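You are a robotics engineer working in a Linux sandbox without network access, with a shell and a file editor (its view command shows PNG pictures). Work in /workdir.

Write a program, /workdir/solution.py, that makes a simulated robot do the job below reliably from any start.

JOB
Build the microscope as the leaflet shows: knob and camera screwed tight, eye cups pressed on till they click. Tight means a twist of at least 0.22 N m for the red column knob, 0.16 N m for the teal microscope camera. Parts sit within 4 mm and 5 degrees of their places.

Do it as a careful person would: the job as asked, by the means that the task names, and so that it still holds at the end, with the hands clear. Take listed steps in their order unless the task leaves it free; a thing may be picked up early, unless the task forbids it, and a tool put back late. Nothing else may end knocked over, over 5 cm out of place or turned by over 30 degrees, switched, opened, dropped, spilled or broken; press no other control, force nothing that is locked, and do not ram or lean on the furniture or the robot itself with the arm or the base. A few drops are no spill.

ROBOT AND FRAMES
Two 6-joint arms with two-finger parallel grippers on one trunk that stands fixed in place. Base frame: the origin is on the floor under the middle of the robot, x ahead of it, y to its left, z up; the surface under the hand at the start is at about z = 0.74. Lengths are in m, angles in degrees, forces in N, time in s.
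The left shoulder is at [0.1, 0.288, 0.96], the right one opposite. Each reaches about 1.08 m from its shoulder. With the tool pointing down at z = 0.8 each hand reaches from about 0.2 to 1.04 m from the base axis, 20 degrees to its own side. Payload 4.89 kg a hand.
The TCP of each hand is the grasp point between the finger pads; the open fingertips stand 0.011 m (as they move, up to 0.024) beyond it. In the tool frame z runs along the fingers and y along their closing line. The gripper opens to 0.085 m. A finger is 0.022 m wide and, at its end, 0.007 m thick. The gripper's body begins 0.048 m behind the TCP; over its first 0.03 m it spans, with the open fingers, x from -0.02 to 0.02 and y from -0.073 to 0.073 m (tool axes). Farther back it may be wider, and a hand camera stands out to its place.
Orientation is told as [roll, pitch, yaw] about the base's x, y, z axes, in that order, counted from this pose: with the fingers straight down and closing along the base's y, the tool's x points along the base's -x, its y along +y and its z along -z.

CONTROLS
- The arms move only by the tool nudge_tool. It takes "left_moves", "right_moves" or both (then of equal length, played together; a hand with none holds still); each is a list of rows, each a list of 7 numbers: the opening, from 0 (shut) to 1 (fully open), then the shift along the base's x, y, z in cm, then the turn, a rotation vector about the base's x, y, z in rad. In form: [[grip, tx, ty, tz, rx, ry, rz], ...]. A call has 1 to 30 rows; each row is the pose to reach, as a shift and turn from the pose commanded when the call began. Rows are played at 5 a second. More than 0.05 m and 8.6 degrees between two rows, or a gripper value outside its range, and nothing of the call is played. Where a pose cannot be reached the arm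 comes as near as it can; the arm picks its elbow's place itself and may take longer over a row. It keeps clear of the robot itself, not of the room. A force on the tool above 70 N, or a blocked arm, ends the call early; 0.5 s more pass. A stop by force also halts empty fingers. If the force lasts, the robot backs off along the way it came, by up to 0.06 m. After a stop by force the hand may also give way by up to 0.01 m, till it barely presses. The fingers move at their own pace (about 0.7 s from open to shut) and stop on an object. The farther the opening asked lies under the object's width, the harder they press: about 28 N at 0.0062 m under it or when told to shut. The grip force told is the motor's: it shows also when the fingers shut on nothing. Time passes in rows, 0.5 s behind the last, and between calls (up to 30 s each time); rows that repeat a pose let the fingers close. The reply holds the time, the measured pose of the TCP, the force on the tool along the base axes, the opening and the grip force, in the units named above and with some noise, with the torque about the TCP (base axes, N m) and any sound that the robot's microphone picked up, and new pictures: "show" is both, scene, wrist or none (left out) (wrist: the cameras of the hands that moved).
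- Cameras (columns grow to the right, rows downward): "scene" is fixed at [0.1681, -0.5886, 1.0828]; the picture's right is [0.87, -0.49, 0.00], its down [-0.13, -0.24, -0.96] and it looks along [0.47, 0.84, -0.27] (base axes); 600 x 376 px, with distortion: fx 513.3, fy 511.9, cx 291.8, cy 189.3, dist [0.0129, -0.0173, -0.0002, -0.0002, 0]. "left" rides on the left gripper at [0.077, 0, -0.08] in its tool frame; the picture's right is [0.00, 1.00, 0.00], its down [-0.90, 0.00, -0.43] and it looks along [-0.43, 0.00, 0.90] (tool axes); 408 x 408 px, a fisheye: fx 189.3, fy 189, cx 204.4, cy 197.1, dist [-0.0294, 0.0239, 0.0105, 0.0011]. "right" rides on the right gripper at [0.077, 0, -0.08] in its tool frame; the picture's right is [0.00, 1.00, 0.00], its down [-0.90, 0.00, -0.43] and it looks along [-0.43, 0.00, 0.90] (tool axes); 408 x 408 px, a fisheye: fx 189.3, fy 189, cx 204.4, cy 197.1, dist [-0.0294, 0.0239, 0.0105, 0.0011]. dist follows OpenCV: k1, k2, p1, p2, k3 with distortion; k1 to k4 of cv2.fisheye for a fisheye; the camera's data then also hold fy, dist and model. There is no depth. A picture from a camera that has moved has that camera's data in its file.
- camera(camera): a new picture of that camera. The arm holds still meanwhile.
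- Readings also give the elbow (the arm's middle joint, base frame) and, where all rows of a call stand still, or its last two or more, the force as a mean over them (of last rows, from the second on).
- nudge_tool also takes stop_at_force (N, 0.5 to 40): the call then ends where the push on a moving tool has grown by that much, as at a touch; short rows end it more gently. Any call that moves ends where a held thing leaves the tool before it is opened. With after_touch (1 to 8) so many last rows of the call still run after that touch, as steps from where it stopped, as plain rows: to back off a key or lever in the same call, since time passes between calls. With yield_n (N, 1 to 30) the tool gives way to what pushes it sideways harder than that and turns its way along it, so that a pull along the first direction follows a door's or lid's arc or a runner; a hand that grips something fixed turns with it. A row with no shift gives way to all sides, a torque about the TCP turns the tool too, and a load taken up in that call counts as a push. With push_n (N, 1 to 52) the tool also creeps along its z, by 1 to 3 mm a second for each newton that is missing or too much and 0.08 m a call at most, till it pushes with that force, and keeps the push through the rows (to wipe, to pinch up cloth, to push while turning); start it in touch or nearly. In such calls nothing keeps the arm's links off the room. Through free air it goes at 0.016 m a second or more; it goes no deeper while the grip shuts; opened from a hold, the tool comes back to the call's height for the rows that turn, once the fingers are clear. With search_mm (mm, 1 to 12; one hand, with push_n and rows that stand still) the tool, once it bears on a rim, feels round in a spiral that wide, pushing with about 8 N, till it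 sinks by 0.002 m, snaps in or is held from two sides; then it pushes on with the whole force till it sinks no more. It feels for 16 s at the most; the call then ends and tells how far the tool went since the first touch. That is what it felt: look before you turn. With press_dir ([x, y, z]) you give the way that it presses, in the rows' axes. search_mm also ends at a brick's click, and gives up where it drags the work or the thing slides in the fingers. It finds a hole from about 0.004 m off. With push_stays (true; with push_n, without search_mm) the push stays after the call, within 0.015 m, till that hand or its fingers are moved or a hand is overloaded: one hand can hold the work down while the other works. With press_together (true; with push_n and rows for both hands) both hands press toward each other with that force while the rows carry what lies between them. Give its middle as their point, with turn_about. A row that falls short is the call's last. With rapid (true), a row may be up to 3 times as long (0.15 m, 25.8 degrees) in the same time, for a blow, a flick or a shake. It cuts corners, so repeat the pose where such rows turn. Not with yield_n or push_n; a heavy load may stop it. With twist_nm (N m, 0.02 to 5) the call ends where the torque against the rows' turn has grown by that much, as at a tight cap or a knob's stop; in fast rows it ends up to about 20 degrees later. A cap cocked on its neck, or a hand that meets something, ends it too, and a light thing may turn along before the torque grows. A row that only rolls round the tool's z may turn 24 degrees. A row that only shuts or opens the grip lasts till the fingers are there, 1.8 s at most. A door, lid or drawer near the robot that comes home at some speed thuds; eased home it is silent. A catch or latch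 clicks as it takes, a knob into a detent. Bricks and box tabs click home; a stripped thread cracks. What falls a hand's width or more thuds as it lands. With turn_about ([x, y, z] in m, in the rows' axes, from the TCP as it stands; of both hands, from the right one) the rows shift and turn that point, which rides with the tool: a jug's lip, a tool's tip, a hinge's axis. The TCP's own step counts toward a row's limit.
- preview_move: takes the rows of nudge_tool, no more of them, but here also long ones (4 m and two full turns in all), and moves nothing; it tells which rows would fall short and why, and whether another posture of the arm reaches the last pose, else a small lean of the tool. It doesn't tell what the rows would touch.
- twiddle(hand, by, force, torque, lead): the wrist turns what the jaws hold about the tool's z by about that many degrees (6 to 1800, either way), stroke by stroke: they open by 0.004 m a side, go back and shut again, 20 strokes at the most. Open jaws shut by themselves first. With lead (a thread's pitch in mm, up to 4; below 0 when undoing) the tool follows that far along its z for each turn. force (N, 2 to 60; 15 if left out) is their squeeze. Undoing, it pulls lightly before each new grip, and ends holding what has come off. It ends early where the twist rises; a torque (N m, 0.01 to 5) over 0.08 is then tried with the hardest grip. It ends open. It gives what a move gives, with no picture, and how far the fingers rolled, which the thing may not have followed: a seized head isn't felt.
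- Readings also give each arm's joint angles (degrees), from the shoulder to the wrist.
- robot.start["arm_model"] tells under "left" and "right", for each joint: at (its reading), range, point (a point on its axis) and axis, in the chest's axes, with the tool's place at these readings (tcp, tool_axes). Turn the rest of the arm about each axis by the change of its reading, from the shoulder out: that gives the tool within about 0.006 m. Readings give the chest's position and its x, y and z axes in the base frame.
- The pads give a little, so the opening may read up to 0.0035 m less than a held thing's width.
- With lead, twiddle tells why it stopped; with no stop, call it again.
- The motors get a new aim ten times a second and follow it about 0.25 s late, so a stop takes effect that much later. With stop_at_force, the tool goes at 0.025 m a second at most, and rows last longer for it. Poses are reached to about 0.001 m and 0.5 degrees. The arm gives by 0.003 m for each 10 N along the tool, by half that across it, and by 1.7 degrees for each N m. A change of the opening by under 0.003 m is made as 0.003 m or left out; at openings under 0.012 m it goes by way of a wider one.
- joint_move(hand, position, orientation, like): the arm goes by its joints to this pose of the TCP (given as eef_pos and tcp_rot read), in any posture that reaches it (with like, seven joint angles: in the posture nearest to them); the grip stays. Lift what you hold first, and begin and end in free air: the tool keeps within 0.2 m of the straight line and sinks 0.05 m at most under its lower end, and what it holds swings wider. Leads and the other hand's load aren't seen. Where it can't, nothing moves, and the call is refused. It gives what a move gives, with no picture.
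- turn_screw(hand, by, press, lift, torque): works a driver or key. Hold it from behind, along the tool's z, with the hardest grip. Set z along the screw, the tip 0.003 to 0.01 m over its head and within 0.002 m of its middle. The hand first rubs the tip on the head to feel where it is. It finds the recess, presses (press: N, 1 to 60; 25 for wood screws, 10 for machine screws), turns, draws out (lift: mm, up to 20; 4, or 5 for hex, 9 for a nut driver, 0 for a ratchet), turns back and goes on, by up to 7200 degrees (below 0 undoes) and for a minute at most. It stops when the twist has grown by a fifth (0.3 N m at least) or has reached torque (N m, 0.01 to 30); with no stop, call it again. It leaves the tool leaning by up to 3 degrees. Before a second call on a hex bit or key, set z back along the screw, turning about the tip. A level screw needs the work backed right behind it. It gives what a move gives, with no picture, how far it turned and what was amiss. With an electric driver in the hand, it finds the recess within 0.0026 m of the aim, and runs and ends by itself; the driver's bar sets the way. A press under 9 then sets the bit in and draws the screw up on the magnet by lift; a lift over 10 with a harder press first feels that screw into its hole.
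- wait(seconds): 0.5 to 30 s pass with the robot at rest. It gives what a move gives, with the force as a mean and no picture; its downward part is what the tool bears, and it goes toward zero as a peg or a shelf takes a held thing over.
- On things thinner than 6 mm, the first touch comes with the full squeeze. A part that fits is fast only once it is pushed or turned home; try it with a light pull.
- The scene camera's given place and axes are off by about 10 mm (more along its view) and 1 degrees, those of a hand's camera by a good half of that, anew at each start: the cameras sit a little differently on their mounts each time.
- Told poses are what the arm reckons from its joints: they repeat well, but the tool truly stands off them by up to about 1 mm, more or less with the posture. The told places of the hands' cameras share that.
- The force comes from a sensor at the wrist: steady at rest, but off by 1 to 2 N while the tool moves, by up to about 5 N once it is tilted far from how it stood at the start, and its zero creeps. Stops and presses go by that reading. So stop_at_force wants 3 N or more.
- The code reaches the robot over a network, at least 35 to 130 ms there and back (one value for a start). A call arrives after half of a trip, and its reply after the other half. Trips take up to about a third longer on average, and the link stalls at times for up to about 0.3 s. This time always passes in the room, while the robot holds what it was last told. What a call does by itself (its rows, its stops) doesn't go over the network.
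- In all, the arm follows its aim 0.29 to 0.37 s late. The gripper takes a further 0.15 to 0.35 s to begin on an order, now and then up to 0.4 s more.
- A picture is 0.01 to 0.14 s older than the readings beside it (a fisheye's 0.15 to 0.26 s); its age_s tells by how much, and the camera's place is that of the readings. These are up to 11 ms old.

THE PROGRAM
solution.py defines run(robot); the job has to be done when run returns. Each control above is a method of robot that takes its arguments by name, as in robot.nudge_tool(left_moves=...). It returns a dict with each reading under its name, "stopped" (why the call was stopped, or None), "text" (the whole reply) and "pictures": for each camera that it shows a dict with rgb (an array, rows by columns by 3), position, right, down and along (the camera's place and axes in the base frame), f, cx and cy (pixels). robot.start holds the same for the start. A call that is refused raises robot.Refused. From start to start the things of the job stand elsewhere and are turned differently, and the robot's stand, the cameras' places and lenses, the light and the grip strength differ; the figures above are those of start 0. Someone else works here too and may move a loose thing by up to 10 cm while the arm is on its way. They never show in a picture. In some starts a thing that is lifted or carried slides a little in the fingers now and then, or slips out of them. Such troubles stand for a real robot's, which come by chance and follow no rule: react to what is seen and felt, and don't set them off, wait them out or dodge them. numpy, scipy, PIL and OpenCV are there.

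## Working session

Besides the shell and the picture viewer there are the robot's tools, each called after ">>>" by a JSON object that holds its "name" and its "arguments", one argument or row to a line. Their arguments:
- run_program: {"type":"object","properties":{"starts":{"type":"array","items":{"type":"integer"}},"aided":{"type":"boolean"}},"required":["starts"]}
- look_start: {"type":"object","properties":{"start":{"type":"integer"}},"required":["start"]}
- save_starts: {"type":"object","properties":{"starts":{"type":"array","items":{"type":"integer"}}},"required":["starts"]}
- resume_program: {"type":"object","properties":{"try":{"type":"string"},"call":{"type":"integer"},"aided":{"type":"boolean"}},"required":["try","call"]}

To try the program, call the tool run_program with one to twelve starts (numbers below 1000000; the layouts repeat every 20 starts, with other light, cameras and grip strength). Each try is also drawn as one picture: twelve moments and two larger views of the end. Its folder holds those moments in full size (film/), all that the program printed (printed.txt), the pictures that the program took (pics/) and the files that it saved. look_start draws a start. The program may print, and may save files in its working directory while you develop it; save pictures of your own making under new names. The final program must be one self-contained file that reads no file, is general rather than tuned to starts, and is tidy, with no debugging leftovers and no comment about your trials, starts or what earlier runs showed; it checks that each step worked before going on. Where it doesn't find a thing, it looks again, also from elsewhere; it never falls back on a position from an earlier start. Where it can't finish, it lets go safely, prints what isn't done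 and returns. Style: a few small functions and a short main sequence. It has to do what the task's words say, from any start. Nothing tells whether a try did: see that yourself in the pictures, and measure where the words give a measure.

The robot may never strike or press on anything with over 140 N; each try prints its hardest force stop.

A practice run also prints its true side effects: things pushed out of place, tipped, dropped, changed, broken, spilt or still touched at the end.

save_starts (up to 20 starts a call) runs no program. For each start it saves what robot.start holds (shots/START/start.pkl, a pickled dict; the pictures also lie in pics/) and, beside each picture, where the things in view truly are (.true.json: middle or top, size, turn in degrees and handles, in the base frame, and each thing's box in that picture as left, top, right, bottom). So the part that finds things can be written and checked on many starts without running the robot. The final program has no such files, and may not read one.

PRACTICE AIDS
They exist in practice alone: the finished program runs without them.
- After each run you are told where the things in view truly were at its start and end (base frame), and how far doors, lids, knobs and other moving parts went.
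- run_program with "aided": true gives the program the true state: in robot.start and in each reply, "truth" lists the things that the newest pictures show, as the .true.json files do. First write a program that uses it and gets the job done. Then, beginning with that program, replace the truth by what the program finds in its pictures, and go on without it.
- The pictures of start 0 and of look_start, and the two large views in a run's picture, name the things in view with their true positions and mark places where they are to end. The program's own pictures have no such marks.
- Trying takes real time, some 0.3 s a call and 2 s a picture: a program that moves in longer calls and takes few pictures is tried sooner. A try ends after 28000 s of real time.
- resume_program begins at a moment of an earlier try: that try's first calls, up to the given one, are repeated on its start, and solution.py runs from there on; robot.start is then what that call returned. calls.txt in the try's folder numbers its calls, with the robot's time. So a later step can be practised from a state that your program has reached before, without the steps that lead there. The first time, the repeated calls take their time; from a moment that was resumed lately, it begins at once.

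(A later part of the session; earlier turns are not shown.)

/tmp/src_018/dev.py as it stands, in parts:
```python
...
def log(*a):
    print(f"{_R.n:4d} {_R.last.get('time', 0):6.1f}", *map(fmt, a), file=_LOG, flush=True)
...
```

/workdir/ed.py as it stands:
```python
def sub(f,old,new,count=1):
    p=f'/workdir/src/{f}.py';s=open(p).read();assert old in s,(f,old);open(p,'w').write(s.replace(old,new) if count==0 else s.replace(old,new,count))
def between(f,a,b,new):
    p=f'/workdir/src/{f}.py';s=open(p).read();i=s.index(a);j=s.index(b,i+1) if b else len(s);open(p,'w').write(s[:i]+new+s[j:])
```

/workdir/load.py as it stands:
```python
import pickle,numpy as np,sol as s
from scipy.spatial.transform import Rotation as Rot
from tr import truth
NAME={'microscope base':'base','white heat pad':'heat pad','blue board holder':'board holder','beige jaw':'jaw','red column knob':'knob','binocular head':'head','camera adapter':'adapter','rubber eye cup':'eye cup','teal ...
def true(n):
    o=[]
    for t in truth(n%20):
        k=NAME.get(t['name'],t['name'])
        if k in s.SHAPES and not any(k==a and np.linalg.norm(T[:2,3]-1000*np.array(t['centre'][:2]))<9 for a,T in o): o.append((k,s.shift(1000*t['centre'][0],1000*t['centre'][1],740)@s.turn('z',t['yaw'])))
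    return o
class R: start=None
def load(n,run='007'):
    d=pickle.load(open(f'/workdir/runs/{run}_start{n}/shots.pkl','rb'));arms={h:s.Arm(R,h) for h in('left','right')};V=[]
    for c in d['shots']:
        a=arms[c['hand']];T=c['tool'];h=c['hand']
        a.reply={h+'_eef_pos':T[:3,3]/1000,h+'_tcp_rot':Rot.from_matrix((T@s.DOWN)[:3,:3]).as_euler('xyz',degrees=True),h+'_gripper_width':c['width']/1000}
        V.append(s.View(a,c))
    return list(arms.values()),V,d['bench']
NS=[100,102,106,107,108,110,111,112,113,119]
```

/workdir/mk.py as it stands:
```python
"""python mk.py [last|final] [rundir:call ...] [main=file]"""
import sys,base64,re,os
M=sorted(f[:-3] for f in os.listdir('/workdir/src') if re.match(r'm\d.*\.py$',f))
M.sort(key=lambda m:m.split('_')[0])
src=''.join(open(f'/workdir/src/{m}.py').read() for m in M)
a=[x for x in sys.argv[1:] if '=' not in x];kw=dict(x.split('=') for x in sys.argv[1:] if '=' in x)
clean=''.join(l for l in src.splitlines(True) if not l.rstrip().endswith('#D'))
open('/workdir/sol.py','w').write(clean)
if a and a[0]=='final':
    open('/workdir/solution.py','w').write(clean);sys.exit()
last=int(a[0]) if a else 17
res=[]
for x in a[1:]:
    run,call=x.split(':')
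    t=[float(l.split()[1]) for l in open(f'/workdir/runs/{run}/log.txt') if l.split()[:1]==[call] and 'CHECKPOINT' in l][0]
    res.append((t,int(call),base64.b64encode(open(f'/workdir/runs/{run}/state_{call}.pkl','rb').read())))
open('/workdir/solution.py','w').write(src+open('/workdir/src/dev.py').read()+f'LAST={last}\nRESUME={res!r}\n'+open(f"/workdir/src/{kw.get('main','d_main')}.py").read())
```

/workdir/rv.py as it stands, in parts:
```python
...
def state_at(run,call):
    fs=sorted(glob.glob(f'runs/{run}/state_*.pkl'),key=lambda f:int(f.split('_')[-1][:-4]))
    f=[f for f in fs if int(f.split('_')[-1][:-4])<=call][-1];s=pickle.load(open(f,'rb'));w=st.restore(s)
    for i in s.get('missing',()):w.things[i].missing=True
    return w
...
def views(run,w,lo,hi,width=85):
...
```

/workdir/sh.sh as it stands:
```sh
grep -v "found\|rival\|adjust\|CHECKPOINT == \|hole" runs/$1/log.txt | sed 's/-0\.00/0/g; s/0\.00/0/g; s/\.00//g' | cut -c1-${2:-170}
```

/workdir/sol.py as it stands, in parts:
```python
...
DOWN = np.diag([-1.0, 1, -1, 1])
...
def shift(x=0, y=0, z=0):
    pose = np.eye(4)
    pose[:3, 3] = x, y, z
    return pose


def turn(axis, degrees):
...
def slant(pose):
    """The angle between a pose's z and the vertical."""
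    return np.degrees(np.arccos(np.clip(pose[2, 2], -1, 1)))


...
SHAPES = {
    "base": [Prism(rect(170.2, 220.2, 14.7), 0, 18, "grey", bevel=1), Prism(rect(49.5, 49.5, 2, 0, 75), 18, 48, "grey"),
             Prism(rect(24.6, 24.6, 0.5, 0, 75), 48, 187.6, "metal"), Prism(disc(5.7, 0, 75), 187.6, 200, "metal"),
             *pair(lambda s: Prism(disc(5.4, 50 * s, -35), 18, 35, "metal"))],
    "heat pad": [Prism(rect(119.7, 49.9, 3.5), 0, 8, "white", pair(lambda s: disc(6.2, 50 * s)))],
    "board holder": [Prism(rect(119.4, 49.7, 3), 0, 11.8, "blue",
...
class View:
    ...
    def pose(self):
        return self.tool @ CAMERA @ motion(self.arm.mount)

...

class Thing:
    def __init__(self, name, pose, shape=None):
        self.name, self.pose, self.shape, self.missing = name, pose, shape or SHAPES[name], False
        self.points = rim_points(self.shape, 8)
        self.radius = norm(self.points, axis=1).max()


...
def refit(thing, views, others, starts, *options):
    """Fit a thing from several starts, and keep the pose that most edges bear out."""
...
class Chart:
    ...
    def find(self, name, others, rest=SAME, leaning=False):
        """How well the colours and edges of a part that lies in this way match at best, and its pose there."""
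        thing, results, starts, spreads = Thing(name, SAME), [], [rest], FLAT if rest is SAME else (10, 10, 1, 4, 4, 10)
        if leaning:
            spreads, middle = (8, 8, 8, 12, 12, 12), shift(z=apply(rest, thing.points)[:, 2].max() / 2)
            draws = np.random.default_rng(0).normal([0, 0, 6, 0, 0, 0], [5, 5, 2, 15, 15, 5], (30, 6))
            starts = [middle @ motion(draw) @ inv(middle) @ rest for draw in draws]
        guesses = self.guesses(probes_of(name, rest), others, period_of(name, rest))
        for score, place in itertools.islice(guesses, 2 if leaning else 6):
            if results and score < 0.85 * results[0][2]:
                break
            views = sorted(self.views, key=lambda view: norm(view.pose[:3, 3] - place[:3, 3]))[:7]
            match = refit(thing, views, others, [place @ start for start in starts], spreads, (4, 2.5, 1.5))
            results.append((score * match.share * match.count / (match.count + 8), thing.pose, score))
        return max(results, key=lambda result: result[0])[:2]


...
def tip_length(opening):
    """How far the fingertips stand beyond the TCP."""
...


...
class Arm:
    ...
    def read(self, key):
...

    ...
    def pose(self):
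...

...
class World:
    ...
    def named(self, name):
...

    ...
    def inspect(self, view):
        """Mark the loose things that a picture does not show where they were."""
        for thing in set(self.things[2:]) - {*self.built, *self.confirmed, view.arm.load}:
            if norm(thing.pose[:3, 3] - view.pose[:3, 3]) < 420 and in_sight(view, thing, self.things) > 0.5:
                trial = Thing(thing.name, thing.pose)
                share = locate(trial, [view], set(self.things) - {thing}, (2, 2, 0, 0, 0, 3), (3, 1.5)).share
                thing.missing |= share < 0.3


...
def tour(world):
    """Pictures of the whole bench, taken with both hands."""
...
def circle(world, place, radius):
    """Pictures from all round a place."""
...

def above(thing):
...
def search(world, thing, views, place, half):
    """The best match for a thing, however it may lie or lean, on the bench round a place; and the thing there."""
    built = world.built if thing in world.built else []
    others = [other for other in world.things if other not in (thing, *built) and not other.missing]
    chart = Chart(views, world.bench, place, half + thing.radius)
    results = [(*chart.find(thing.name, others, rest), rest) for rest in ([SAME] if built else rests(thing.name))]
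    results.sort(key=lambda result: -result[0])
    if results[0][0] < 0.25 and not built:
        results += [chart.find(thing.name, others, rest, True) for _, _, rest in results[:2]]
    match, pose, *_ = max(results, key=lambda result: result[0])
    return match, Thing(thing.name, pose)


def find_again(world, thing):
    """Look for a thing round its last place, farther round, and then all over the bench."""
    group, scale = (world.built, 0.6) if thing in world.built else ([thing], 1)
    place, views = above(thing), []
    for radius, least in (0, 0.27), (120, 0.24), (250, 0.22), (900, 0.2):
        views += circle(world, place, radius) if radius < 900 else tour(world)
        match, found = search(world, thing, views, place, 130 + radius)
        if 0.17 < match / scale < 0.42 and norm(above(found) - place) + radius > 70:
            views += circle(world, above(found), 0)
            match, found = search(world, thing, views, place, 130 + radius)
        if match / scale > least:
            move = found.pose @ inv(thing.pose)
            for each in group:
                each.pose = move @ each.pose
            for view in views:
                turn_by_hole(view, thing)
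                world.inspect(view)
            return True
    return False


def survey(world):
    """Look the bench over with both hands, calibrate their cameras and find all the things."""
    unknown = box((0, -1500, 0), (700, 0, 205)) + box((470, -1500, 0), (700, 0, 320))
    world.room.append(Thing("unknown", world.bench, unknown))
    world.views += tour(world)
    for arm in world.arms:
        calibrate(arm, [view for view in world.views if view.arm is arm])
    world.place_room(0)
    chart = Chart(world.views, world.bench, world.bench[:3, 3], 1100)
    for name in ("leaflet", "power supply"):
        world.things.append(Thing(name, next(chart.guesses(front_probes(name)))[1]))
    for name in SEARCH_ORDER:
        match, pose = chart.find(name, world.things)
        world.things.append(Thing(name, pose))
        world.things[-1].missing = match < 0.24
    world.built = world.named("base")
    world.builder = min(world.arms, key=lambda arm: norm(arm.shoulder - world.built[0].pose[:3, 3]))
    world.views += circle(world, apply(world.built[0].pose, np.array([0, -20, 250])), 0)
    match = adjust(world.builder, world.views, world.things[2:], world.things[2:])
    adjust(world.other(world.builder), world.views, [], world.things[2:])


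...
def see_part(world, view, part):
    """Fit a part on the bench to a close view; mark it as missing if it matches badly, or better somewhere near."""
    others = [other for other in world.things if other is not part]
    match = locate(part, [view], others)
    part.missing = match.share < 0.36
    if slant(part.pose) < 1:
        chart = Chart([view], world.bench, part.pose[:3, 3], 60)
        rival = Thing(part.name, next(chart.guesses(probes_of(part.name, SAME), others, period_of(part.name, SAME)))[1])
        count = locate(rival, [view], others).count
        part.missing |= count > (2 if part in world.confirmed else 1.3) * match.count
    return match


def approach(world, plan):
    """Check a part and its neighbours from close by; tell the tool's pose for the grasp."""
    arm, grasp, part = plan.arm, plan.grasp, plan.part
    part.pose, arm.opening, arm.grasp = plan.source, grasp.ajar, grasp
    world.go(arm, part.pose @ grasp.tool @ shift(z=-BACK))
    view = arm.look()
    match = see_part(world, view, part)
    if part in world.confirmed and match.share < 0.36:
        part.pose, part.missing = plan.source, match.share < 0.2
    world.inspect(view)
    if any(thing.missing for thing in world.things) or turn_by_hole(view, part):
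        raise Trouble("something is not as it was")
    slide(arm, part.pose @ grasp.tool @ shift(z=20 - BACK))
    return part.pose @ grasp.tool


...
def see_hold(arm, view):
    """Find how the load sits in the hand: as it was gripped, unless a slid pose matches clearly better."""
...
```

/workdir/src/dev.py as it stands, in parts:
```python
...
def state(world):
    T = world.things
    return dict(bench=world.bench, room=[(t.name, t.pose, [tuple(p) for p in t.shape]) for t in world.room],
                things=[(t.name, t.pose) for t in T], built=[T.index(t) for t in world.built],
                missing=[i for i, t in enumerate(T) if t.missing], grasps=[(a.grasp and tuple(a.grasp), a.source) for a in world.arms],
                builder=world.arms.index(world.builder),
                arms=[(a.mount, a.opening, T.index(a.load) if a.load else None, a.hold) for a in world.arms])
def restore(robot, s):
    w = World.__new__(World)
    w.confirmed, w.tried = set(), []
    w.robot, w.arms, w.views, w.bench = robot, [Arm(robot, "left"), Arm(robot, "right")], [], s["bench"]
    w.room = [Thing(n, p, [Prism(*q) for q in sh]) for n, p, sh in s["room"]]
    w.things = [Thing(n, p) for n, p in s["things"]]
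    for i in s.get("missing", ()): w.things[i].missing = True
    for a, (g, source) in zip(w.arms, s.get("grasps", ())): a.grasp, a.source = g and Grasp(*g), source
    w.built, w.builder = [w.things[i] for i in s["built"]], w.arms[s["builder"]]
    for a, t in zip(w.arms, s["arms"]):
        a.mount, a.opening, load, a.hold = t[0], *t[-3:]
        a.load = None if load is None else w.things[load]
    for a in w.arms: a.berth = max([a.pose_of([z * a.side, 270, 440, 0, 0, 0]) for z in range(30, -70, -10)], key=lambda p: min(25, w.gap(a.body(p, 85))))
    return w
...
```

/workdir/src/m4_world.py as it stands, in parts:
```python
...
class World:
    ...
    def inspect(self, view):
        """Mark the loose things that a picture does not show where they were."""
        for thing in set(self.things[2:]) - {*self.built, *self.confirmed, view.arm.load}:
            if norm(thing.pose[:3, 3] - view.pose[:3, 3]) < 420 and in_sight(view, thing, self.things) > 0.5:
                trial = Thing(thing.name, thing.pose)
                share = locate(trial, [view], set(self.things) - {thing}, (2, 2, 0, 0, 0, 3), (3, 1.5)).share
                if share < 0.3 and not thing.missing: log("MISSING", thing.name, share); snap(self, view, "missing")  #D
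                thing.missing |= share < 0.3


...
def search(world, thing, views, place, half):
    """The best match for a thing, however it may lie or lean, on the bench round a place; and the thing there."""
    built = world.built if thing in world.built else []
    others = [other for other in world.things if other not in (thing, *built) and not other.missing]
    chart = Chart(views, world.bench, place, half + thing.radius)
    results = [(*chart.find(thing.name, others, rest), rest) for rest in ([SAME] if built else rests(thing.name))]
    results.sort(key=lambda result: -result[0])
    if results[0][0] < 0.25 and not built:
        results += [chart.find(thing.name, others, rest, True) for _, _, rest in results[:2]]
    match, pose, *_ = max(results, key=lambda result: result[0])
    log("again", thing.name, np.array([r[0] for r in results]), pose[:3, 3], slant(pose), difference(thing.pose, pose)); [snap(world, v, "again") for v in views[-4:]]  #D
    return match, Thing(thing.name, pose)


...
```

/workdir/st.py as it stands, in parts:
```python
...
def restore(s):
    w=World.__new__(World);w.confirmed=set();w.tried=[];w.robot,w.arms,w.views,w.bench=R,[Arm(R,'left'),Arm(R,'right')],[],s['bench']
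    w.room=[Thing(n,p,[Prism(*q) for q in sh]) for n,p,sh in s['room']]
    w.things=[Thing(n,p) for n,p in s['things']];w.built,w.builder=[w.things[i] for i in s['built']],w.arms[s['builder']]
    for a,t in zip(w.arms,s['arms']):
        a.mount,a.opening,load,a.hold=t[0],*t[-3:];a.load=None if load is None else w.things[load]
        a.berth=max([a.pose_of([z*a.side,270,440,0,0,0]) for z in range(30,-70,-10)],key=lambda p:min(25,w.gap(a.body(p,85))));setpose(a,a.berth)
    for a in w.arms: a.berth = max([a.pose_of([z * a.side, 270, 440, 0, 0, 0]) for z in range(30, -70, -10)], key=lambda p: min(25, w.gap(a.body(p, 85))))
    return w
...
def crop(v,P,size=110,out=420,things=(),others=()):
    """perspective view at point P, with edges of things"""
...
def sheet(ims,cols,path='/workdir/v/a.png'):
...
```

View /workdir/v/a.png

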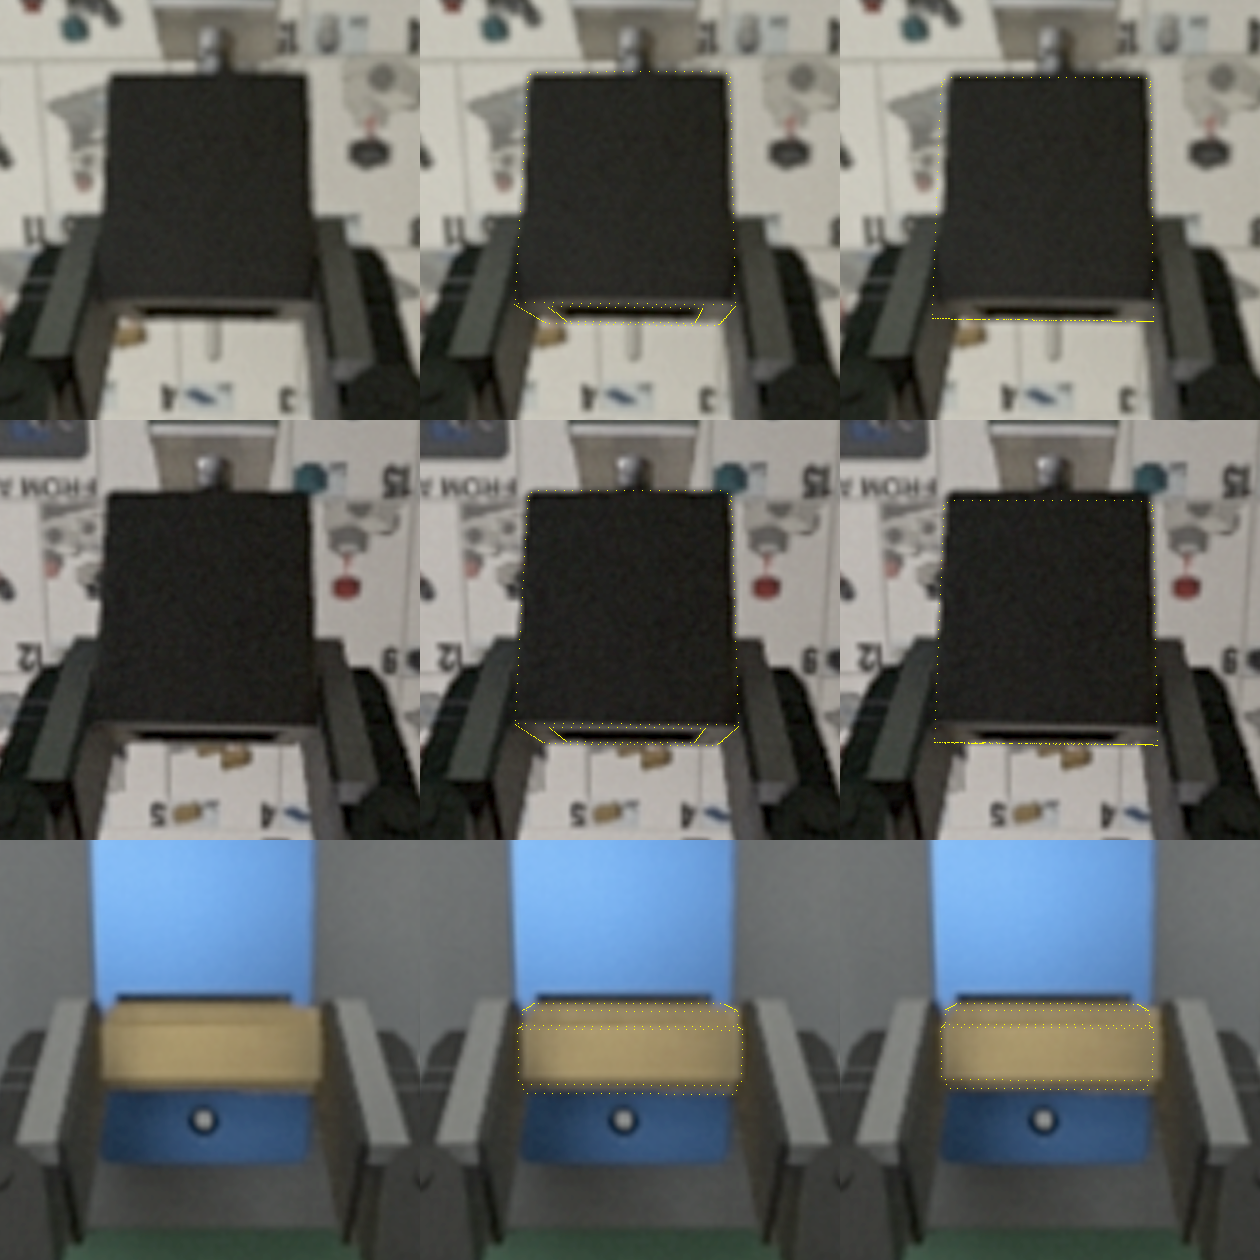

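```bash
cd /workdir && export OMP_NUM_THREADS=1 OPENBLAS_NUM_THREADS=1 && python - <<'E'
from ed import *
between('m6_task','def see_hold','    firm = refit','''def see_hold(arm, view):
    """Find how the load sits in the hand: as it was gripped, unless it has clearly slid down or sagged."""
    part, gripped = arm.load, arm.pose @ arm.hold
    slid, pads = Thing(part.name, gripped), arm.pose @ shift(z=tip_length(arm.width) - 6) @ DOWN @ turn("y", -arm.grasp.tilt)
    starts = [pads @ shift(z=-z) @ turn("y", sag) @ inv(pads) @ gripped for z, sag in ((0, 0), (5, 0), (0, 6), (0, -6))]
    loose = refit(slid, [view], [], starts, (0, 1, 5, 0, 6, 1), (5, 3, 2, 1.5), pads)
''')
E
python mk.py 17; cat t_find.py; bash sh.sh 018_start203 200 | awk '$1>=150 && $1<=240'; bash sh.sh 018_start219 200 | awk '$1>=425 && $1<=500'; grep -h " again " runs/018_*/log.txt | grep -v "heat pad" | cut -c1-150
```

```text
"""survey finder on saved views: python t_find.py RUN..."""
import st,pickle,sys,time,glob
from sol import *
from load import true
def views_of(run):
    f=min(glob.glob(f'runs/{run}/state_*.pkl'),key=lambda f:int(f.split('_')[-1][:-4]));w=st.restore(pickle.load(open(f,'rb')));V=[]
    for c in pickle.load(open(f'runs/{run}/views.pkl','rb')):
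        a=w.arms[c['hand']=='right'];st.setpose(a,c['tool'],c['width']);V.append(View(a,c))
    return w,V
if __name__=='__main__':
  for run in sys.argv[1:]:
    w,V=views_of(run);t=time.time();V=V[:14]
    C=Chart(V,w.bench,w.bench[:3,3],1100);F=w.things[:2];out=[]
    for k in SEARCH_ORDER:
        m,P=C.find(k,F);F=F+[Thing(k,P)]
        d=min((difference(P,q.pose) for q in w.named(k)),key=lambda d:norm(d[:2]));p=period_of(k,SAME)
        out.append(f'{k[:4]} {m*100:.0f}'+(f' !!{norm(d[:2]):.0f}/{d[5]:.0f}' if norm(d[:2])>3 or p>15 and abs((d[5]+p/2)%p-p/2)>8 else ''))
    print(run,'|'.join(out),round(time.time()-t),flush=True)
  import resource;print(resource.getrusage(0).ru_maxrss//1024,'MB')
 152  362.8 gripped None 36 [30.70] [0.60 -0.20 0.50 0.04 0.06 0.03] [-0.09 -0.03 0.12 0 0 -0.14]
 155  368.6 hold 0.70 123.29 [-0.15 0.47] loose 0.71 124.82 [-0.45 0.38 0.54 -0.11 -0.43 0.19] 36 
 155  368.6 stack 0.77 [-0.10 0.10 0 0 0 -0.03]
 158  378.4 lower -3 at [0.17 -0.18 -0.20 0 -0.20 -0.04] [-0.70 0.10 6.40 -0.01 0.02 0.01] 
 161  382.4 on seat 1 0.77 [-0.28 -0.24 0.56 0.18 0.05 0.12]
 161  382.4 released 0.76 [0.02 -0.30 -0.03 0.01 0.03 0.05]
 161  382.4 CHECKPOINT ==== knob
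 161  382.4 plan 0 left knob [0 0 26.38 0 0 0] 33.60  0 0
 163  387.4 before grasp 0.73 [-0.56 0.76 0 0 0 0]
 166  394.4 gripped None 33.60 [30.50] [0.60 0.10 1 0.03 0.10 0.01] [0.23 -0.44 -0.22 0 0 0]
 168  398.3 STOPPED heard: thud | stopped in row 8 (left hand): the held thing left the tool; the commanded pose is now the measured one 0
 168  398.3 HEARD heard: thud | stopped in row 8 (left hand): the held thing left the tool; the commanded pose is now the measured one [-25.11 600.50 210.73 -0.10 0 -2.69]
 168  398.3 TROUBLE the knob slipped out of the hand
 168  398.3 CHECKPOINT ==== knob
 177  417.7 again knob [0.35 0.27] [592.54 -36.42 740] 0 [-45.65 -37.25 0 0 0 0]
 177  417.7 plan 116.05 left knob [16.53 0 -7.53 0 135 0] 33.60 FERRY 180 90
 179  434.5 before grasp 0.35 [-2.05 5.60 0 0 0 0]
 182  441.3 gripped None 33.60 [31.20] [2.80 0.60 3.60 0.23 0.40 -0.16] [-0.02 0.40 0.03 -0.05 0.29 0.12]
 185  448.1 hold 0.07 5.91 [-0.66 -0.03] loose 0.12 11.75 [-0.11 0.11 6.56 -0.02 -1.53 -0.03] 33.60 SLID
 187  453.2 lowered [0.06 0.05 -5.45 -0.21 -0.12 -0.23] [0 0 -0.20 0.08 -0.08 0]
 190  456.8 set down 0.08 True [0.13 0.82 0 0 0 0.10]
 190  456.8 CHECKPOINT ==== knob
 199  478.9 again knob [0.74 0.25] [583.52 52.23 740] 0 [-2.12 -20.43 -16.72 66.20 76.34 80.11]
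 199  478.9 plan 0.07 left knob [0 0 26.38 0 0 0] 33.60  0 0
 201  484.7 before grasp 0.79 [-0.31 0.38 0 0 0 0]
 204  492.1 gripped None 33.60 [30.60] [1 -0.10 0 0.01 0.14 0.02] [-0.39 0.30 -0.02 0.09 -0.05 0.20]
 207  497.5 hold 0.55 45.28 [-0.06 0.16] loose 0.66 53.20 [0.30 0.19 -1.73 -0.13 2.23 0] 33.60 
 207  497.5 stack 0.76 [-0.01 -0.21 0 0 0 0.06]
 210  503.1 lower -1 at [-0.32 -0.16 7.50 -0.30 0.20 -0.05] [0.60 -0.20 0.50 0.06 0.12 0.01] stopped in row 9 (left hand): 
 211  506.6 stroke [0.38 -0.70 7] -159.77 [1.60 -0.20 1.20 0.17 0.26 0.04] 33.60 
 217  521.6 stroke [-0.60 -0.36 6.32] -159.56 [0.60 -0.20 3.10 -0.01 0.06 0.04] 33.60 
 223  538.1 stroke [-0.76 -0.55 5.33] -159.84 [-1.10 -2 2.60 0.07 0.13 0.04] 33.60 
 229  553.3 stroke [-0.72 -0.45 4.32] -160.24 [-0.50 -2.40 2.60 0.01 0.12 0.06] 33.60 
 235  567.8 stroke [-1.03 -0.62 3.32] -159.63 [-0.80 -2.60 2.90 0 0.09 0.06] 33.60 
 427 1111.9 gripped None 30 [29.90] [-1.20 0.90 0.80 -0.12 -0.21 0.01] [-0.37 0.44 0.11 -0.14 -0.14 0.04]
 430 1117.8 hold 0.56 119.42 [-0.29 0.15] loose 0.57 123.96 [0.62 0.16 -1.23 -0.24 0.23 0] 30 
 430 1117.8 stack 0.53 [0.34 -0.38 0 0 0 -0.06]
 430 1117.8 host 0.51 [0.17 -0.03 0 0 0 -0.16]
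 433 1127.0 lower -3 at [1.01 0.11 0.70 -0.14 -0.47 -0.03] [-1.90 0.70 0.90 -0.09 -0.11 0.01] hardest press of base, trunk o
 436 1130.6 on seat 1 0.59 [0.27 -0.34 0.41 0.09 0.58 0]
 436 1130.6 released 0.47 [0.25 -0.49 0.01 0.07 0.06 0]
 436 1130.6 CHECKPOINT ==== eyepiece
 436 1130.6 plan 2.01 left eyepiece [-6.06 0 49.04 0 -20 0] 30  0 30.33
 438 1135.8 before grasp 0.33 [0.24 -0.20 0 0 0 0]
 438 1135.8 TROUBLE something is not as it was
 438 1135.8 CHECKPOINT ==== eyepiece
 448 1162.4 again eyepiece [0.26 0.16 0.08] [825.84 -169.47 740] 0 [-0.03 0.14 0 0 0 44.99]
 457 1185.3 again eyepiece [0.28 0.18 0.09] [825.85 -169.58 740] 0 [-0.02 0.03 0 0 0 45]
 466 1210.3 again eyepiece [0.24 0.19 0.08 0.25 0.10] [832.17 -163.50 746.53] 13.87 [6.30 6.11 6.53 4.90 -13.37 45.56]
 466 1210.3 plan 2.06 left eyepiece [-6.06 0 49.04 0 -20 0] 30  13.87 30.33
 469 1238.3 before grasp 0.22 [-1.34 1 0 0 0 -0.80]
 472 1244.5 gripped None 31.30 [29.70] [-1.70 -0.10 2.40 -0.19 -0.16 0.03] [-0.45 0.42 -1.62 0.17 0.07 0.08]
 475 1251.0 hold 0.14 35.83 [0.59 -0.69] loose 0.35 93.04 [2.28 -0.50 2.05 0.36 1.69 -0.09] 30.40 SLID
 475 1251.0 stack 0.55 [-0.23 0.64 0 0 0 0.23]
 475 1251.0 host 0.52 [-0.26 0.84 0 0 0 0.28]
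 478 1256.0 lower -3 at [-0.68 0.92 22.86 0.29 -0.20 0.03] [-4.70 0 0.70 0.01 -0.10 0.11] hardest press of base, trunk o
 479 1273.3 search [1.37 0.12 18.94 0.43 -0.31 -1.29] [-8.60 1.50 6.70 0.03 -0.21 0.12] the left tool went since the first touch: [027, 01, 027] | hardest press of base, trunk or arm so far: 80 N | st
 480 1277.7 lower -3 at [0.52 -0.26 1.80 0.12 0.10 -0.50] [-5.60 0.20 0.50 -0.01 -0.10 0.11] hardest press of base, trunk o
 483 1281.0 on seat 1 0.58 [-0.24 0.28 3.42 -0.83 -0.72 0]
 483 1281.0 released 0.46 [0.29 0.40 0.03 -0.05 0.07 0]
 483 1281.0 CHECKPOINT ==== eye cup
 483 1281.0 plan 0.04 left eye cup [0 0 27.36 0 0 0] 33.80  0 30.74
 485 1290.3 before grasp 0.71 [0.10 0.07 0 0 0 0]
 488 1296.7 gripped None 31.90 [1.80] [-1.50 0.30 1.50 -0.09 -0.16 0.03] [-0.30 -0.08 -0.04 -0.32 -0.16 0.04]
 491 1302.5 hold 0.61 89.49 [-0.68 0.44] loose 0.67 99.26 [-1.05 0.32 0.67 -0.05 -1.98 0] 33.60 
 491 1302.5 stack 0.47 [-0.92 -0.15 0.55 -0.11 0 -0.18]
 491 1302.5 host 0.40 [-0.83 -0.22 0.55 -0.11 0 -0.18]
 494 1308.5 lower -1 at [-0.29 0.51 0.69 -0.18 -0.06 -0.36] [-2.70 0.70 2.10 -0.05 -0.20 0.04] hardest press of base, trunk o
 499 1318.0 press 20 [0.84 0.35 -0.85] [-3.30 1.60 6.40 0.10 -0.21 0.12]
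 343  820.5 again eye cup [0.38 0.15] [514.93 161.37 740.00] 0.00 [-79.39 -49.76 -247.71 -4.08 29.97 14.78]
 352  843.5 again eye cup [0.41 0.14] [514.87 161.40 740.00] 0.00 [-79.46 -49.73 -247.71 -4.09 29.97 14.79]
 402  958.9 again eye cup [0.29 0.17] [501.25 70.20 740.00] 0.00 [-92.28 -140.91 -247.74 -4.34 29.76 14.57]
 411  981.3 again eye cup [0.31 0.13] [501.44 70.00 740.00] 0.00 [-92.08 -141.11 -247.74 -4.34 29.76 14.58]
 177  417.7 again knob [0.35 0.27] [592.54 -36.42 740.00] 0.00 [-45.65 -37.25 0.00 0.00 0.00 0.00]
 199  478.9 again knob [0.74 0.25] [583.52 52.23 740.00] 0.00 [-2.12 -20.43 -16.72 66.20 76.34 80.11]
 284  682.3 again zoom body [0.44 0.18 0.16 0.14 0.11 0.10 0.08 0.07] [456.97 460.61 767.45] 89.43 [-40.75 53.95 27.45 -82.93 -39.58 39.91]
 162  383.5 again focus arm [0.57 0.23 0.11 0.09 0.07] [739.49 505.16 740.00] 0.00 [63.43 -6.20 0.00 0.00 0.00 1.05]
 140  344.4 again focus arm [0.55 0.23 0.11 0.11 0.10] [869.72 458.61 740.00] 0.00 [39.11 -1.29 0.00 -0.00 -0.00 -96.01]
 118  283.2 again long spacer [0.52 0.31 0.14] [574.43 115.30 740.00] 0.00 [28.11 -66.49 0.00 0.00 0.00 86.48]
  97  288.8 again eyepiece [0.33 0.21 0.08] [825.63 -169.40 740.00] 0.00 [0.42 -1.73 0.00 0.00 0.00 0.00]
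 201  607.8 again adapter [0.50 0.27 0.14] [604.16 214.51 740.00] 0.00 [0.62 0.34 0.00 0.00 0.00 0.00]
 448 1162.4 again eyepiece [0.26 0.16 0.08] [825.84 -169.47 740.00] 0.00 [-0.03 0.14 0.00 0.00 0.00 44.99]
 457 1185.3 again eyepiece [0.28 0.18 0.09] [825.85 -169.58 740.00] 0.00 [-0.02 0.03 0.00 0.00 0.00 45.00]
 466 1210.3 again eyepiece [0.24 0.19 0.08 0.25 0.10] [832.17 -163.50 746.53] 13.87 [6.30 6.11 6.53 4.90 -13.37 45.56]
```

```bash
cd /workdir && export OMP_NUM_THREADS=1 OPENBLAS_NUM_THREADS=1 && cat > t.py <<'E'
import st,rv
from sol import *
ims=[]
w=rv.state_at('018_start203',168);k=w.named('knob')[0];k.pose=shift(592.54,-36.42,740)
for v in rv.views('018_start203',w,169,179):ims.append(st.crop(v,k.pose[:3,3]+[0,0,8],90,300,[k]))
w=rv.state_at('018_start219',438);k=[t for t in w.named('eyepiece') if t not in w.built][0]
V=rv.views('018_start219',w,438,469)
for v in [V[0]]+V[-5:-1]:ims.append(st.crop(v,k.pose[:3,3]+[0,0,25],110,300,[k]))
st.sheet(ims,5)
E
python t.py
```

```text
(no output)
```

View /workdir/v/a.png

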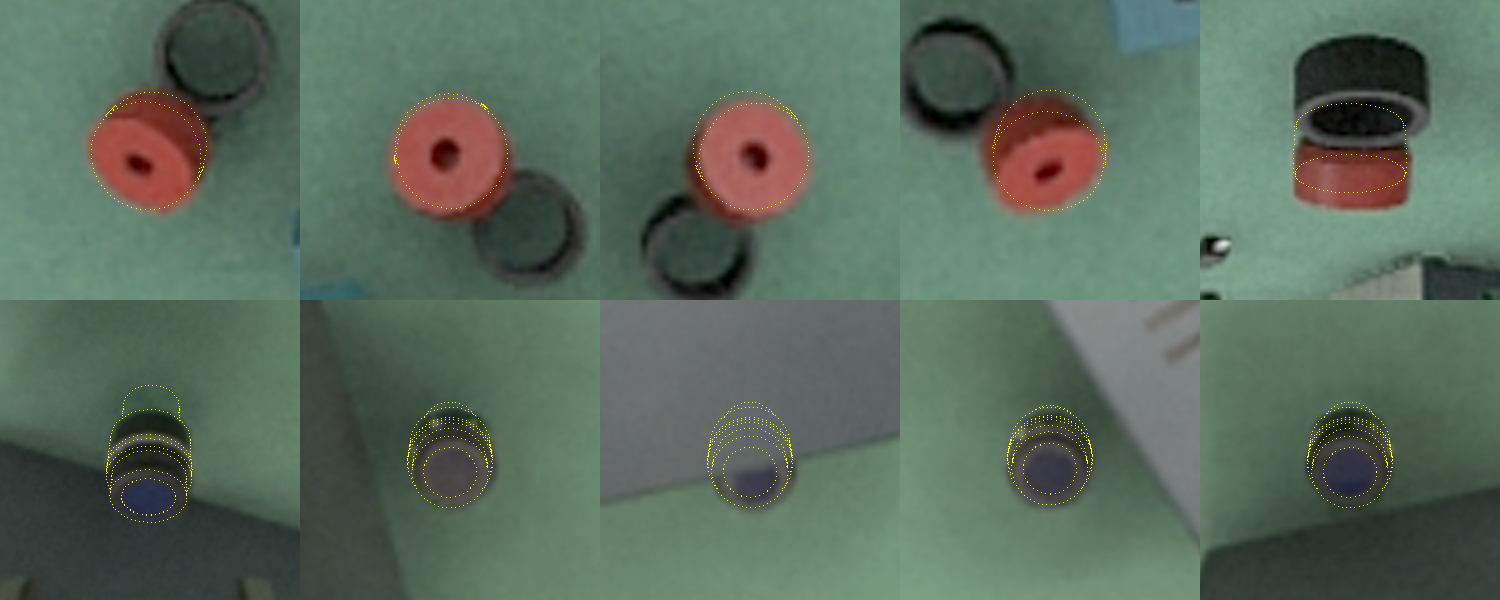

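```bash
cd /workdir && cat > t.py <<'E'
import glob,re,collections
import numpy as np
R=collections.defaultdict(list)
for f in sorted(glob.glob('runs/01[678]*/log.txt')):
    L=open(f).read().splitlines();u={};part=None
    for i,l in enumerate(L):
        if m:=re.search(r'found (.*?) (0\.\d+)',l):u.setdefault(m[1],[]).append(float(m[2]))
        if m:=re.search(r'plan \S+ \w+ (.*?) \[',l):part=m[1]
        if (m:=re.search(r'(before grasp|set down) (\S+)',l)) and part in u:
            nxt=' '.join(L[i+1:i+4]);r=float(m[2])/max(.4,np.mean(u[part]))
            ok='TROUBLE' not in ' '.join(L[i+1:i+3]) or 'slipped' in nxt
            R[part].append(r)
            if r<.95 or not ok:print(f[5:17],l.split()[0],part,m[1],m[2],f'{r:.2f}',ok,[x[11:70] for x in L[i+1:i+4] if 'TROUBLE' in x or 'again' in x][:1])
E
python t.py
```

```text
016_start102 211 knob before grasp 0.58 0.83 True []
016_start104 370 camera set down 0.42 0.79 True []
016_start105 164 short spacer before grasp 0.40 1.00 False [' TROUBLE something is not where it was']
016_start105 406 camera before grasp 0.55 0.81 True []
016_start109 111 long spacer before grasp 0.79 1.27 False [' TROUBLE the hand did not get hold of the long spacer']
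016_start114 37 heat pad before grasp 0.95 1.10 False [' TROUBLE the hand did not get hold of the heat pad']
016_start115 158 short spacer before grasp 0.84 1.91 False [' TROUBLE the hand did not get hold of the short spacer']
016_start115 315 eyepiece before grasp 0.29 0.72 False [' TROUBLE something is not where it was']
017_start104 131 knob before grasp 0.77 0.94 True []
017_start104 202 jaw before grasp 0.49 0.77 True []
017_start109 107 jaw before grasp 0.52 0.82 True []
017_start115 54 knob before grasp 0.44 0.56 True []
017_start115 91 camera set down 0.25 0.62 True [' again camera [0.26 0.14 0.51 0.27] [735.61 100.01 758.20] ']
017_start115 132 adapter before grasp 0.37 0.90 True []
017_start115 162 short spacer before grasp 0.39 0.91 True []
017_start116 184 zoom body before grasp 0.02 0.03 True []
017_start116 301 short spacer before grasp 0.56 0.89 True []
017_start116 440 focus arm before grasp 0.54 0.95 True []
018_start202 389 camera set down 0.52 0.87 True []
018_start202 392 camera before grasp 0.48 0.80 True []
018_start203 179 knob before grasp 0.35 0.48 True []
018_start203 190 knob set down 0.08 0.11 True [' again knob [0.74 0.25] [583.52 52.23 740.00] 0.00 [-2.12 -']
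018_start206 148 focus arm before grasp 0.79 1.36 False [' TROUBLE the hand did not get hold of the focus arm']
018_start206 385 camera before grasp 0.52 0.93 True []
018_start216 349 camera before grasp 0.42 0.75 True []
018_start217 104 long spacer before grasp 0.80 1.48 False [' TROUBLE the hand did not get hold of the long spacer']
018_start219 247 jaw before grasp 0.45 0.85 True []
018_start219 438 eyepiece before grasp 0.33 0.82 False [' TROUBLE something is not as it was']
018_start219 469 eyepiece before grasp 0.22 0.55 True []
018_start219 544 camera before grasp 0.43 0.77 True []
```

```bash
cd /workdir && export OMP_NUM_THREADS=1 OPENBLAS_NUM_THREADS=1 && python - <<'E'
from ed import *
sub('m2b_fit' if 'class Thing' in open('/workdir/src/m2b_fit.py').read() else 'm2_view','''class Thing:
    def __init__(self, name, pose, shape=None):
        self.name, self.pose, self.shape, self.missing = name, pose, shape or SHAPES[name], False
''','''class Thing:
    """A shape at a pose. How well pictures usually match it depends on its colours and on the light."""

    def __init__(self, name, pose, shape=None):
        self.name, self.pose, self.shape, self.missing, self.usual = name, pose, shape or SHAPES[name], False, 0.4
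''')
sub('m2c_find','''results.append((score * match.share * match.count / (match.count + 8), thing.pose, score))''','''results.append((score * match.share * match.count / (match.count + 8) / (1 + 0.2 * leaning), thing.pose, score))''')
sub('m4_world','"""The best match for a thing, however it may lie or lean, on the bench round a place; and the thing there."""','"""The best match for a thing round a place, however it lies or leans, as a share of the usual; and the thing there."""')
sub('m4_world','if results[0][0] < 0.25 and not built:','if results[0][0] < 0.65 * thing.usual and not built:')
sub('m4_world','    return match, Thing(thing.name, pose)','    return match / thing.usual / (0.6 if built else 1), Thing(thing.name, pose)')
between('m4_world','    group, scale = (world.built','            move = found.pose','''    place, views = above(thing), []
    for radius, least in (0, 0.66), (120, 0.58), (250, 0.5), (900, 0.4):
        views += circle(world, place, radius) if radius < 900 else tour(world)
        match, found = search(world, thing, views, place, 130 + radius)
        if 0.4 < match < 0.9 and norm(above(found) - place) + radius > 70:
            views += circle(world, above(found), 0)
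            match, found = search(world, thing, views, place, 130 + radius)
        if match > least:
''')
sub('m4_world','for each in group:','for each in world.built if thing in world.built else [thing]:')
sub('m4_world','''        world.things.append(Thing(name, pose))
        world.things[-1].missing = match < 0.24
''','''        thing = Thing(name, pose)
        thing.missing, thing.usual = match < 0.24, max(match, thing.usual)
        world.things.append(thing)
''')
sub('m4_world','if share < 0.3 and not thing.missing','if share < 0.27 and not thing.missing')
sub('m4_world','thing.missing |= share < 0.3','thing.missing |= share < 0.27')
sub('m6_task','part.missing = match.share < 0.36','part.missing = match.share < 0.68 * part.usual')
sub('m6_task','if part in world.confirmed and match.share < 0.36:','if part in world.confirmed and match.share < 0.68 * part.usual:')
sub('dev','missing=[i for','usual=[t.usual for t in T], missing=[i for')
sub('dev','''    for i in s.get("missing", ())''','''    for t, u in zip(w.things, s.get("usual", ())): t.usual = u
    for i in s.get("missing", ())''')
sub('m4_world','log("again", thing.name,','log("again", thing.name, thing.usual,')
E
sed -i "s/^    for a,t in zip(w.arms,s\['arms'\]):/    for t,u in zip(w.things,s.get('usual',())):t.usual=u\n&/" st.py
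python mk.py 17; cat > t_again.py <<'E'
"""replay 'again' events: python t_again.py RUN..."""
import st,rv,re,sys,time,glob
from sol import *
for run in sorted(sum([glob.glob(f'runs/{p}*') for p in sys.argv[1:]],[])):
    run=run[5:];L=open(f'runs/{run}/log.txt').read().splitlines();u={};last=0
    for l in L:
        if m:=re.search(r'found (.*?) (0\.\d+)',l):u.setdefault(m[1],[]).append(float(m[2]))
        if 'CHECKPOINT' in l:last=int(l.split()[0])
        if (m:=re.search(r'again (\D*?) [\[0].*?\] \[(.*?)\] (\S+)',l)) and m[1] in u and 'heat' not in m[1]:
            n=int(l.split()[0]);w=rv.state_at(run,last);P=np.array(m[2].split(),float)
            t=min([t for t in w.named(m[1]) if t not in w.built or m[1]=='base'],key=lambda t:norm(t.pose[:2,3]-P[:2])-1000*t.missing);t.missing=False;t.usual=max(.4,np.mean(u[m[1]]))
            V=rv.views(run,w,last+1,n);t0=time.time();r,f=search(w,t,V,above(t),130 if len(V)<=8 else 250)
            print(run,n,m[1],len(V),f'{r:.2f}',f.pose[:3,3],f'{slant(f.pose):.0f}','was',P,m[3],round(time.time()-t0),flush=True)
E
(python t_again.py 018_start203 018_start219 > /tmp/g0.txt & python t_again.py 018_start200 018_start206 018_start216 018_start217 > /tmp/g1.txt; wait); cat /tmp/g0.txt /tmp/g1.txt | tr -s ' '
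```

```text
018_start203 177 knob 4 0.61 [591.1 -30.47 746.72] 29 was [592.54 -36.42 740. ] 0.00 6
018_start203 199 knob 4 0.93 [583.91 52.37 740. ] 0 was [583.52 52.23 740. ] 0.00 1
018_start203 284 zoom body 4 0.88 [458.54 461.2 767.49] 90 was [456.97 460.61 767.45] 89.43 5
018_start219 97 eyepiece 8 0.73 [ 825.69 -168.57 740. ] 0 was [ 825.63 -169.4 740. ] 0.00 4
018_start219 201 adapter 8 1.05 [604.4 214.07 740. ] 0 was [604.16 214.51 740. ] 0.00 3
018_start219 448 eyepiece 4 0.59 [ 825.59 -169.57 745.21] 2 was [ 825.84 -169.47 740. ] 0.00 10
018_start219 457 eyepiece 8 0.59 [ 825.46 -167.8 740. ] 0 was [ 825.85 -169.58 740. ] 0.00 16
018_start219 466 eyepiece 12 0.56 [ 825.87 -169.54 740. ] 0 was [ 832.17 -163.5 746.53] 13.87 13
018_start200 343 eye cup 8 0.81 [515. 163.09 740. ] 0 was [514.93 161.37 740. ] 0.00 2
018_start200 352 eye cup 12 0.74 [512.84 163.03 740. ] 0 was [514.87 161.4 740. ] 0.00 3
018_start200 402 eye cup 8 0.62 [501.33 73.4 740. ] 0 was [501.25 70.2 740. ] 0.00 11
018_start200 411 eye cup 12 0.68 [501.14 72.26 740. ] 0 was [501.44 70. 740. ] 0.00 3
018_start206 162 focus arm 4 0.76 [737.39 505.73 740. ] 0 was [739.49 505.16 740. ] 0.00 5
018_start216 140 focus arm 4 0.69 [868.89 456.71 740. ] 0 was [869.72 458.61 740. ] 0.00 5
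018_start217 118 long spacer 4 0.84 [573.14 116.31 740. ] 0 was [574.43 115.3 740. ] 0.00 2
```

```bash
cd /workdir && grep -c "slipped out" runs/01[4568]*/log.txt | tr '\n' ' ' | sed 's/runs\///g; s/\/log.txt//g'; echo; grep -B3 "TROUBLE.*slipped out" runs/01[4568]*/log.txt | grep -i "gripped\|slipped" | sed 's/runs\///; s/\/log.txt//' | cut -c1-90; cat src/d_drop.py
```

```text
014_start101:0 014_start102:3 014_start104:0 014_start112:0 015_start104:0 016_start102:2 016_start104:0 016_start105:0 016_start109:0 016_start114:2 016_start115:1 016_start116:0 016_start117:3 018_start200:0 018_start201:0 018_start202:0 018_start203:2 018_start206:0 018_start216:1 018_start217:0 018_start219:0 
014_start102- 138  372.0 gripped None 28.00 [39.90] [-0.30 0.10 1.20 0.04 -0.04 -0.01] [0.
014_start102: 139  373.3 TROUBLE the ring light slipped out of the hand
014_start102- 226  570.5 gripped None 33.50 [39.40] [0.20 -0.10 0.80 0.06 0.04 0.00] [0.49
014_start102: 228  573.6 TROUBLE the knob slipped out of the hand
014_start102- 293  744.5 gripped None 56.00 [39.60] [-0.60 0.30 0.30 0.00 -0.07 0.01] [0.0
014_start102: 295  747.6 TROUBLE the zoom body slipped out of the hand
016_start102-  39  117.0 gripped None 50.00 [39.10] [0.20 0.20 0.20 0.01 0.06 0.00] [0.20 
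016_start102:  41  119.7 TROUBLE the heat pad slipped out of the hand
016_start102- 198  478.2 gripped None 33.50 [39.40] [-0.60 0.10 0.50 0.03 -0.04 0.01] [-0.
016_start102: 200  481.8 TROUBLE the knob slipped out of the hand
016_start114- 107  272.9 gripped None 16.10 [27.00] [0.20 0.40 1.10 -0.01 0.04 0.04] [-0.2
016_start114: 108  274.3 TROUBLE the jaw slipped out of the hand
016_start114- 181  453.7 gripped None 43.90 [26.80] [0.60 -0.60 1.40 0.22 0.23 0.04] [-0.1
016_start114: 183  456.9 TROUBLE the focus arm slipped out of the hand
016_start115- 275  693.0 gripped None 30.00 [32.70] [-1.00 0.10 0.40 -0.05 0.11 -0.11] [-0
016_start115: 276  694.8 TROUBLE the head slipped out of the hand
016_start117- 246  597.0 gripped None 56.00 [42.30] [0.00 -0.90 0.30 0.06 -0.20 0.02] [-0.
016_start117: 247  598.5 TROUBLE the zoom body slipped out of the hand
016_start117- 261  641.4 gripped None 56.00 [42.20] [-0.50 -0.30 0.50 0.04 -0.07 0.01] [0.
016_start117: 262  642.9 TROUBLE the zoom body slipped out of the hand
016_start117- 347  854.8 gripped None 32.00 [1.10] [-1.50 0.20 0.20 -0.04 -0.20 0.02] [0.3
016_start117: 349  857.3 TROUBLE the eye cup slipped out of the hand
018_start203- 166  394.4 gripped None 33.60 [30.50] [0.60 0.10 1.00 0.03 0.10 0.01] [0.23 
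018_start203: 168  398.3 TROUBLE the knob slipped out of the hand
018_start203- 273  659.2 gripped None 56.00 [30.50] [-0.30 -2.70 1.00 -0.05 0.15 0.03] [0.
018_start203: 275  662.7 TROUBLE the zoom body slipped out of the hand
018_start216- 129  322.0 gripped None 44.00 [43.30] [-0.80 -0.20 0.20 0.05 -0.06 0.02] [0.
018_start216: 131  325.1 TROUBLE the focus arm slipped out of the hand
def truth_of(name):
    return [(e["centre"], e.get("tilt")) for e in (_SNAPS[-1]["truth"] or []) if name.split()[-1] in e["name"] and name.split()[0] in e["name"]]
def body(robot, world):
    if world is None:
        world = World(robot)
        survey(world)
        pickle.dump([dict(v.lens, hand=v.arm.name, tool=v.tool, width=v.width) for v in world.views], open("views.pkl", "wb"))
    rng = np.random.default_rng(int(world.built[0].pose[0, 3] * 7))
    seats = {"base": world.built[0].pose}
    for step in STEPS:
        seats[step.part] = seats[step.host] @ step.seat
    for name in rng.permutation(["knob", "eye cup", "eyepiece", "adapter", "camera", "jaw", "long spacer", "short spacer", "zoom body", "head", "focus arm"])[:9]:
        step = [s for s in STEPS if s.part == name][0]
        world.confirmed, world.tried = set(), []
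        checkpoint(world, "==== drop " + name)
        part = max(world.named(name), key=lambda t: t.pose[0, 3]) if name != "eye cup" else min(world.named(name), key=lambda t: abs(t.pose[0, 3] - world.bench[0, 3] - 180))
        try:
            tidy(world, step, seats[name])
            hold = holds(world, part, part.pose, LIFT)[0]
            arm = hold.arm
            take(world, Plan(0, arm, hold.grasp, part, hold.pose, None, True))
            slide(arm, LIFT @ arm.pose)
            inward = max(0, 130 - apply(inv(world.bench), arm.pose[:3, 3])[0])
            for tilt in (55, -55, 40, -40, 0):
                goal = shift(inward, 0, 35) @ arm.pose @ turn("y", tilt)
                if arm.reaches(arm.posture(goal)) and world.clearance(arm, [goal]).min() > 5:
                    break
            world.go(arm, goal)
            arm.load = None
            part.pose, part.missing = shift(*(arm.pose @ arm.hold)[:2, 3], TABLE), True
            grip(arm, 85)
            log("dropped", name, tilt)
        except (Trouble, Defeat, IndexError) as trouble:
            log("NO DROP", trouble)
            continue
        for attempt in range(7):
            try:
                checkpoint(world, "== " + name)
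                tidy(world, step, seats[name])
                log("TRUTH", truth_of(name), "belief", apply(part.pose, (part.points.max(0) + part.points.min(0)) / 2), slant(part.pose))
                plan = make_plan(world, part, seats[name], step.depth + HOVER, name in THREADS)
                plan = plan if plan.arm else plan_clearing(world, part, seats[name], step.depth + HOVER, name in THREADS)
                if not plan.arm:
                    log("NO PLAN"); break
                log("plan", plan.cost, plan.arm.name, plan.part.name, difference(DOWN, plan.grasp.tool), plan.grasp.width, "FERRY" * plan.ferry, slant(plan.source), slant(plan.target), "lean", 180 - slant(plan.source @ plan.grasp.tool), 180 - slant(plan.target @ plan.grasp.tool))
                world.tried += [(plan.arm, pose @ plan.grasp.tool) for pose in (plan.source, plan.target)]
                if plan.ferry:
                    carry_out(world, step, plan, None)
                elif slant(part.pose) < 5:
                    log("UPRIGHT"); break
                else:
                    take(world, plan)
                    slide(plan.arm, LIFT @ plan.arm.pose)
                    set_down(world, plan.arm, plan.arm.source)
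                    log("DIRECT"); break
            except Trouble as trouble:
                log("TROUBLE", trouble)
            except Defeat as trouble:
                log("DEFEAT", trouble); break
    checkpoint(world, "end")
def run(robot):
    dev_run(robot, body, RESUME)
```

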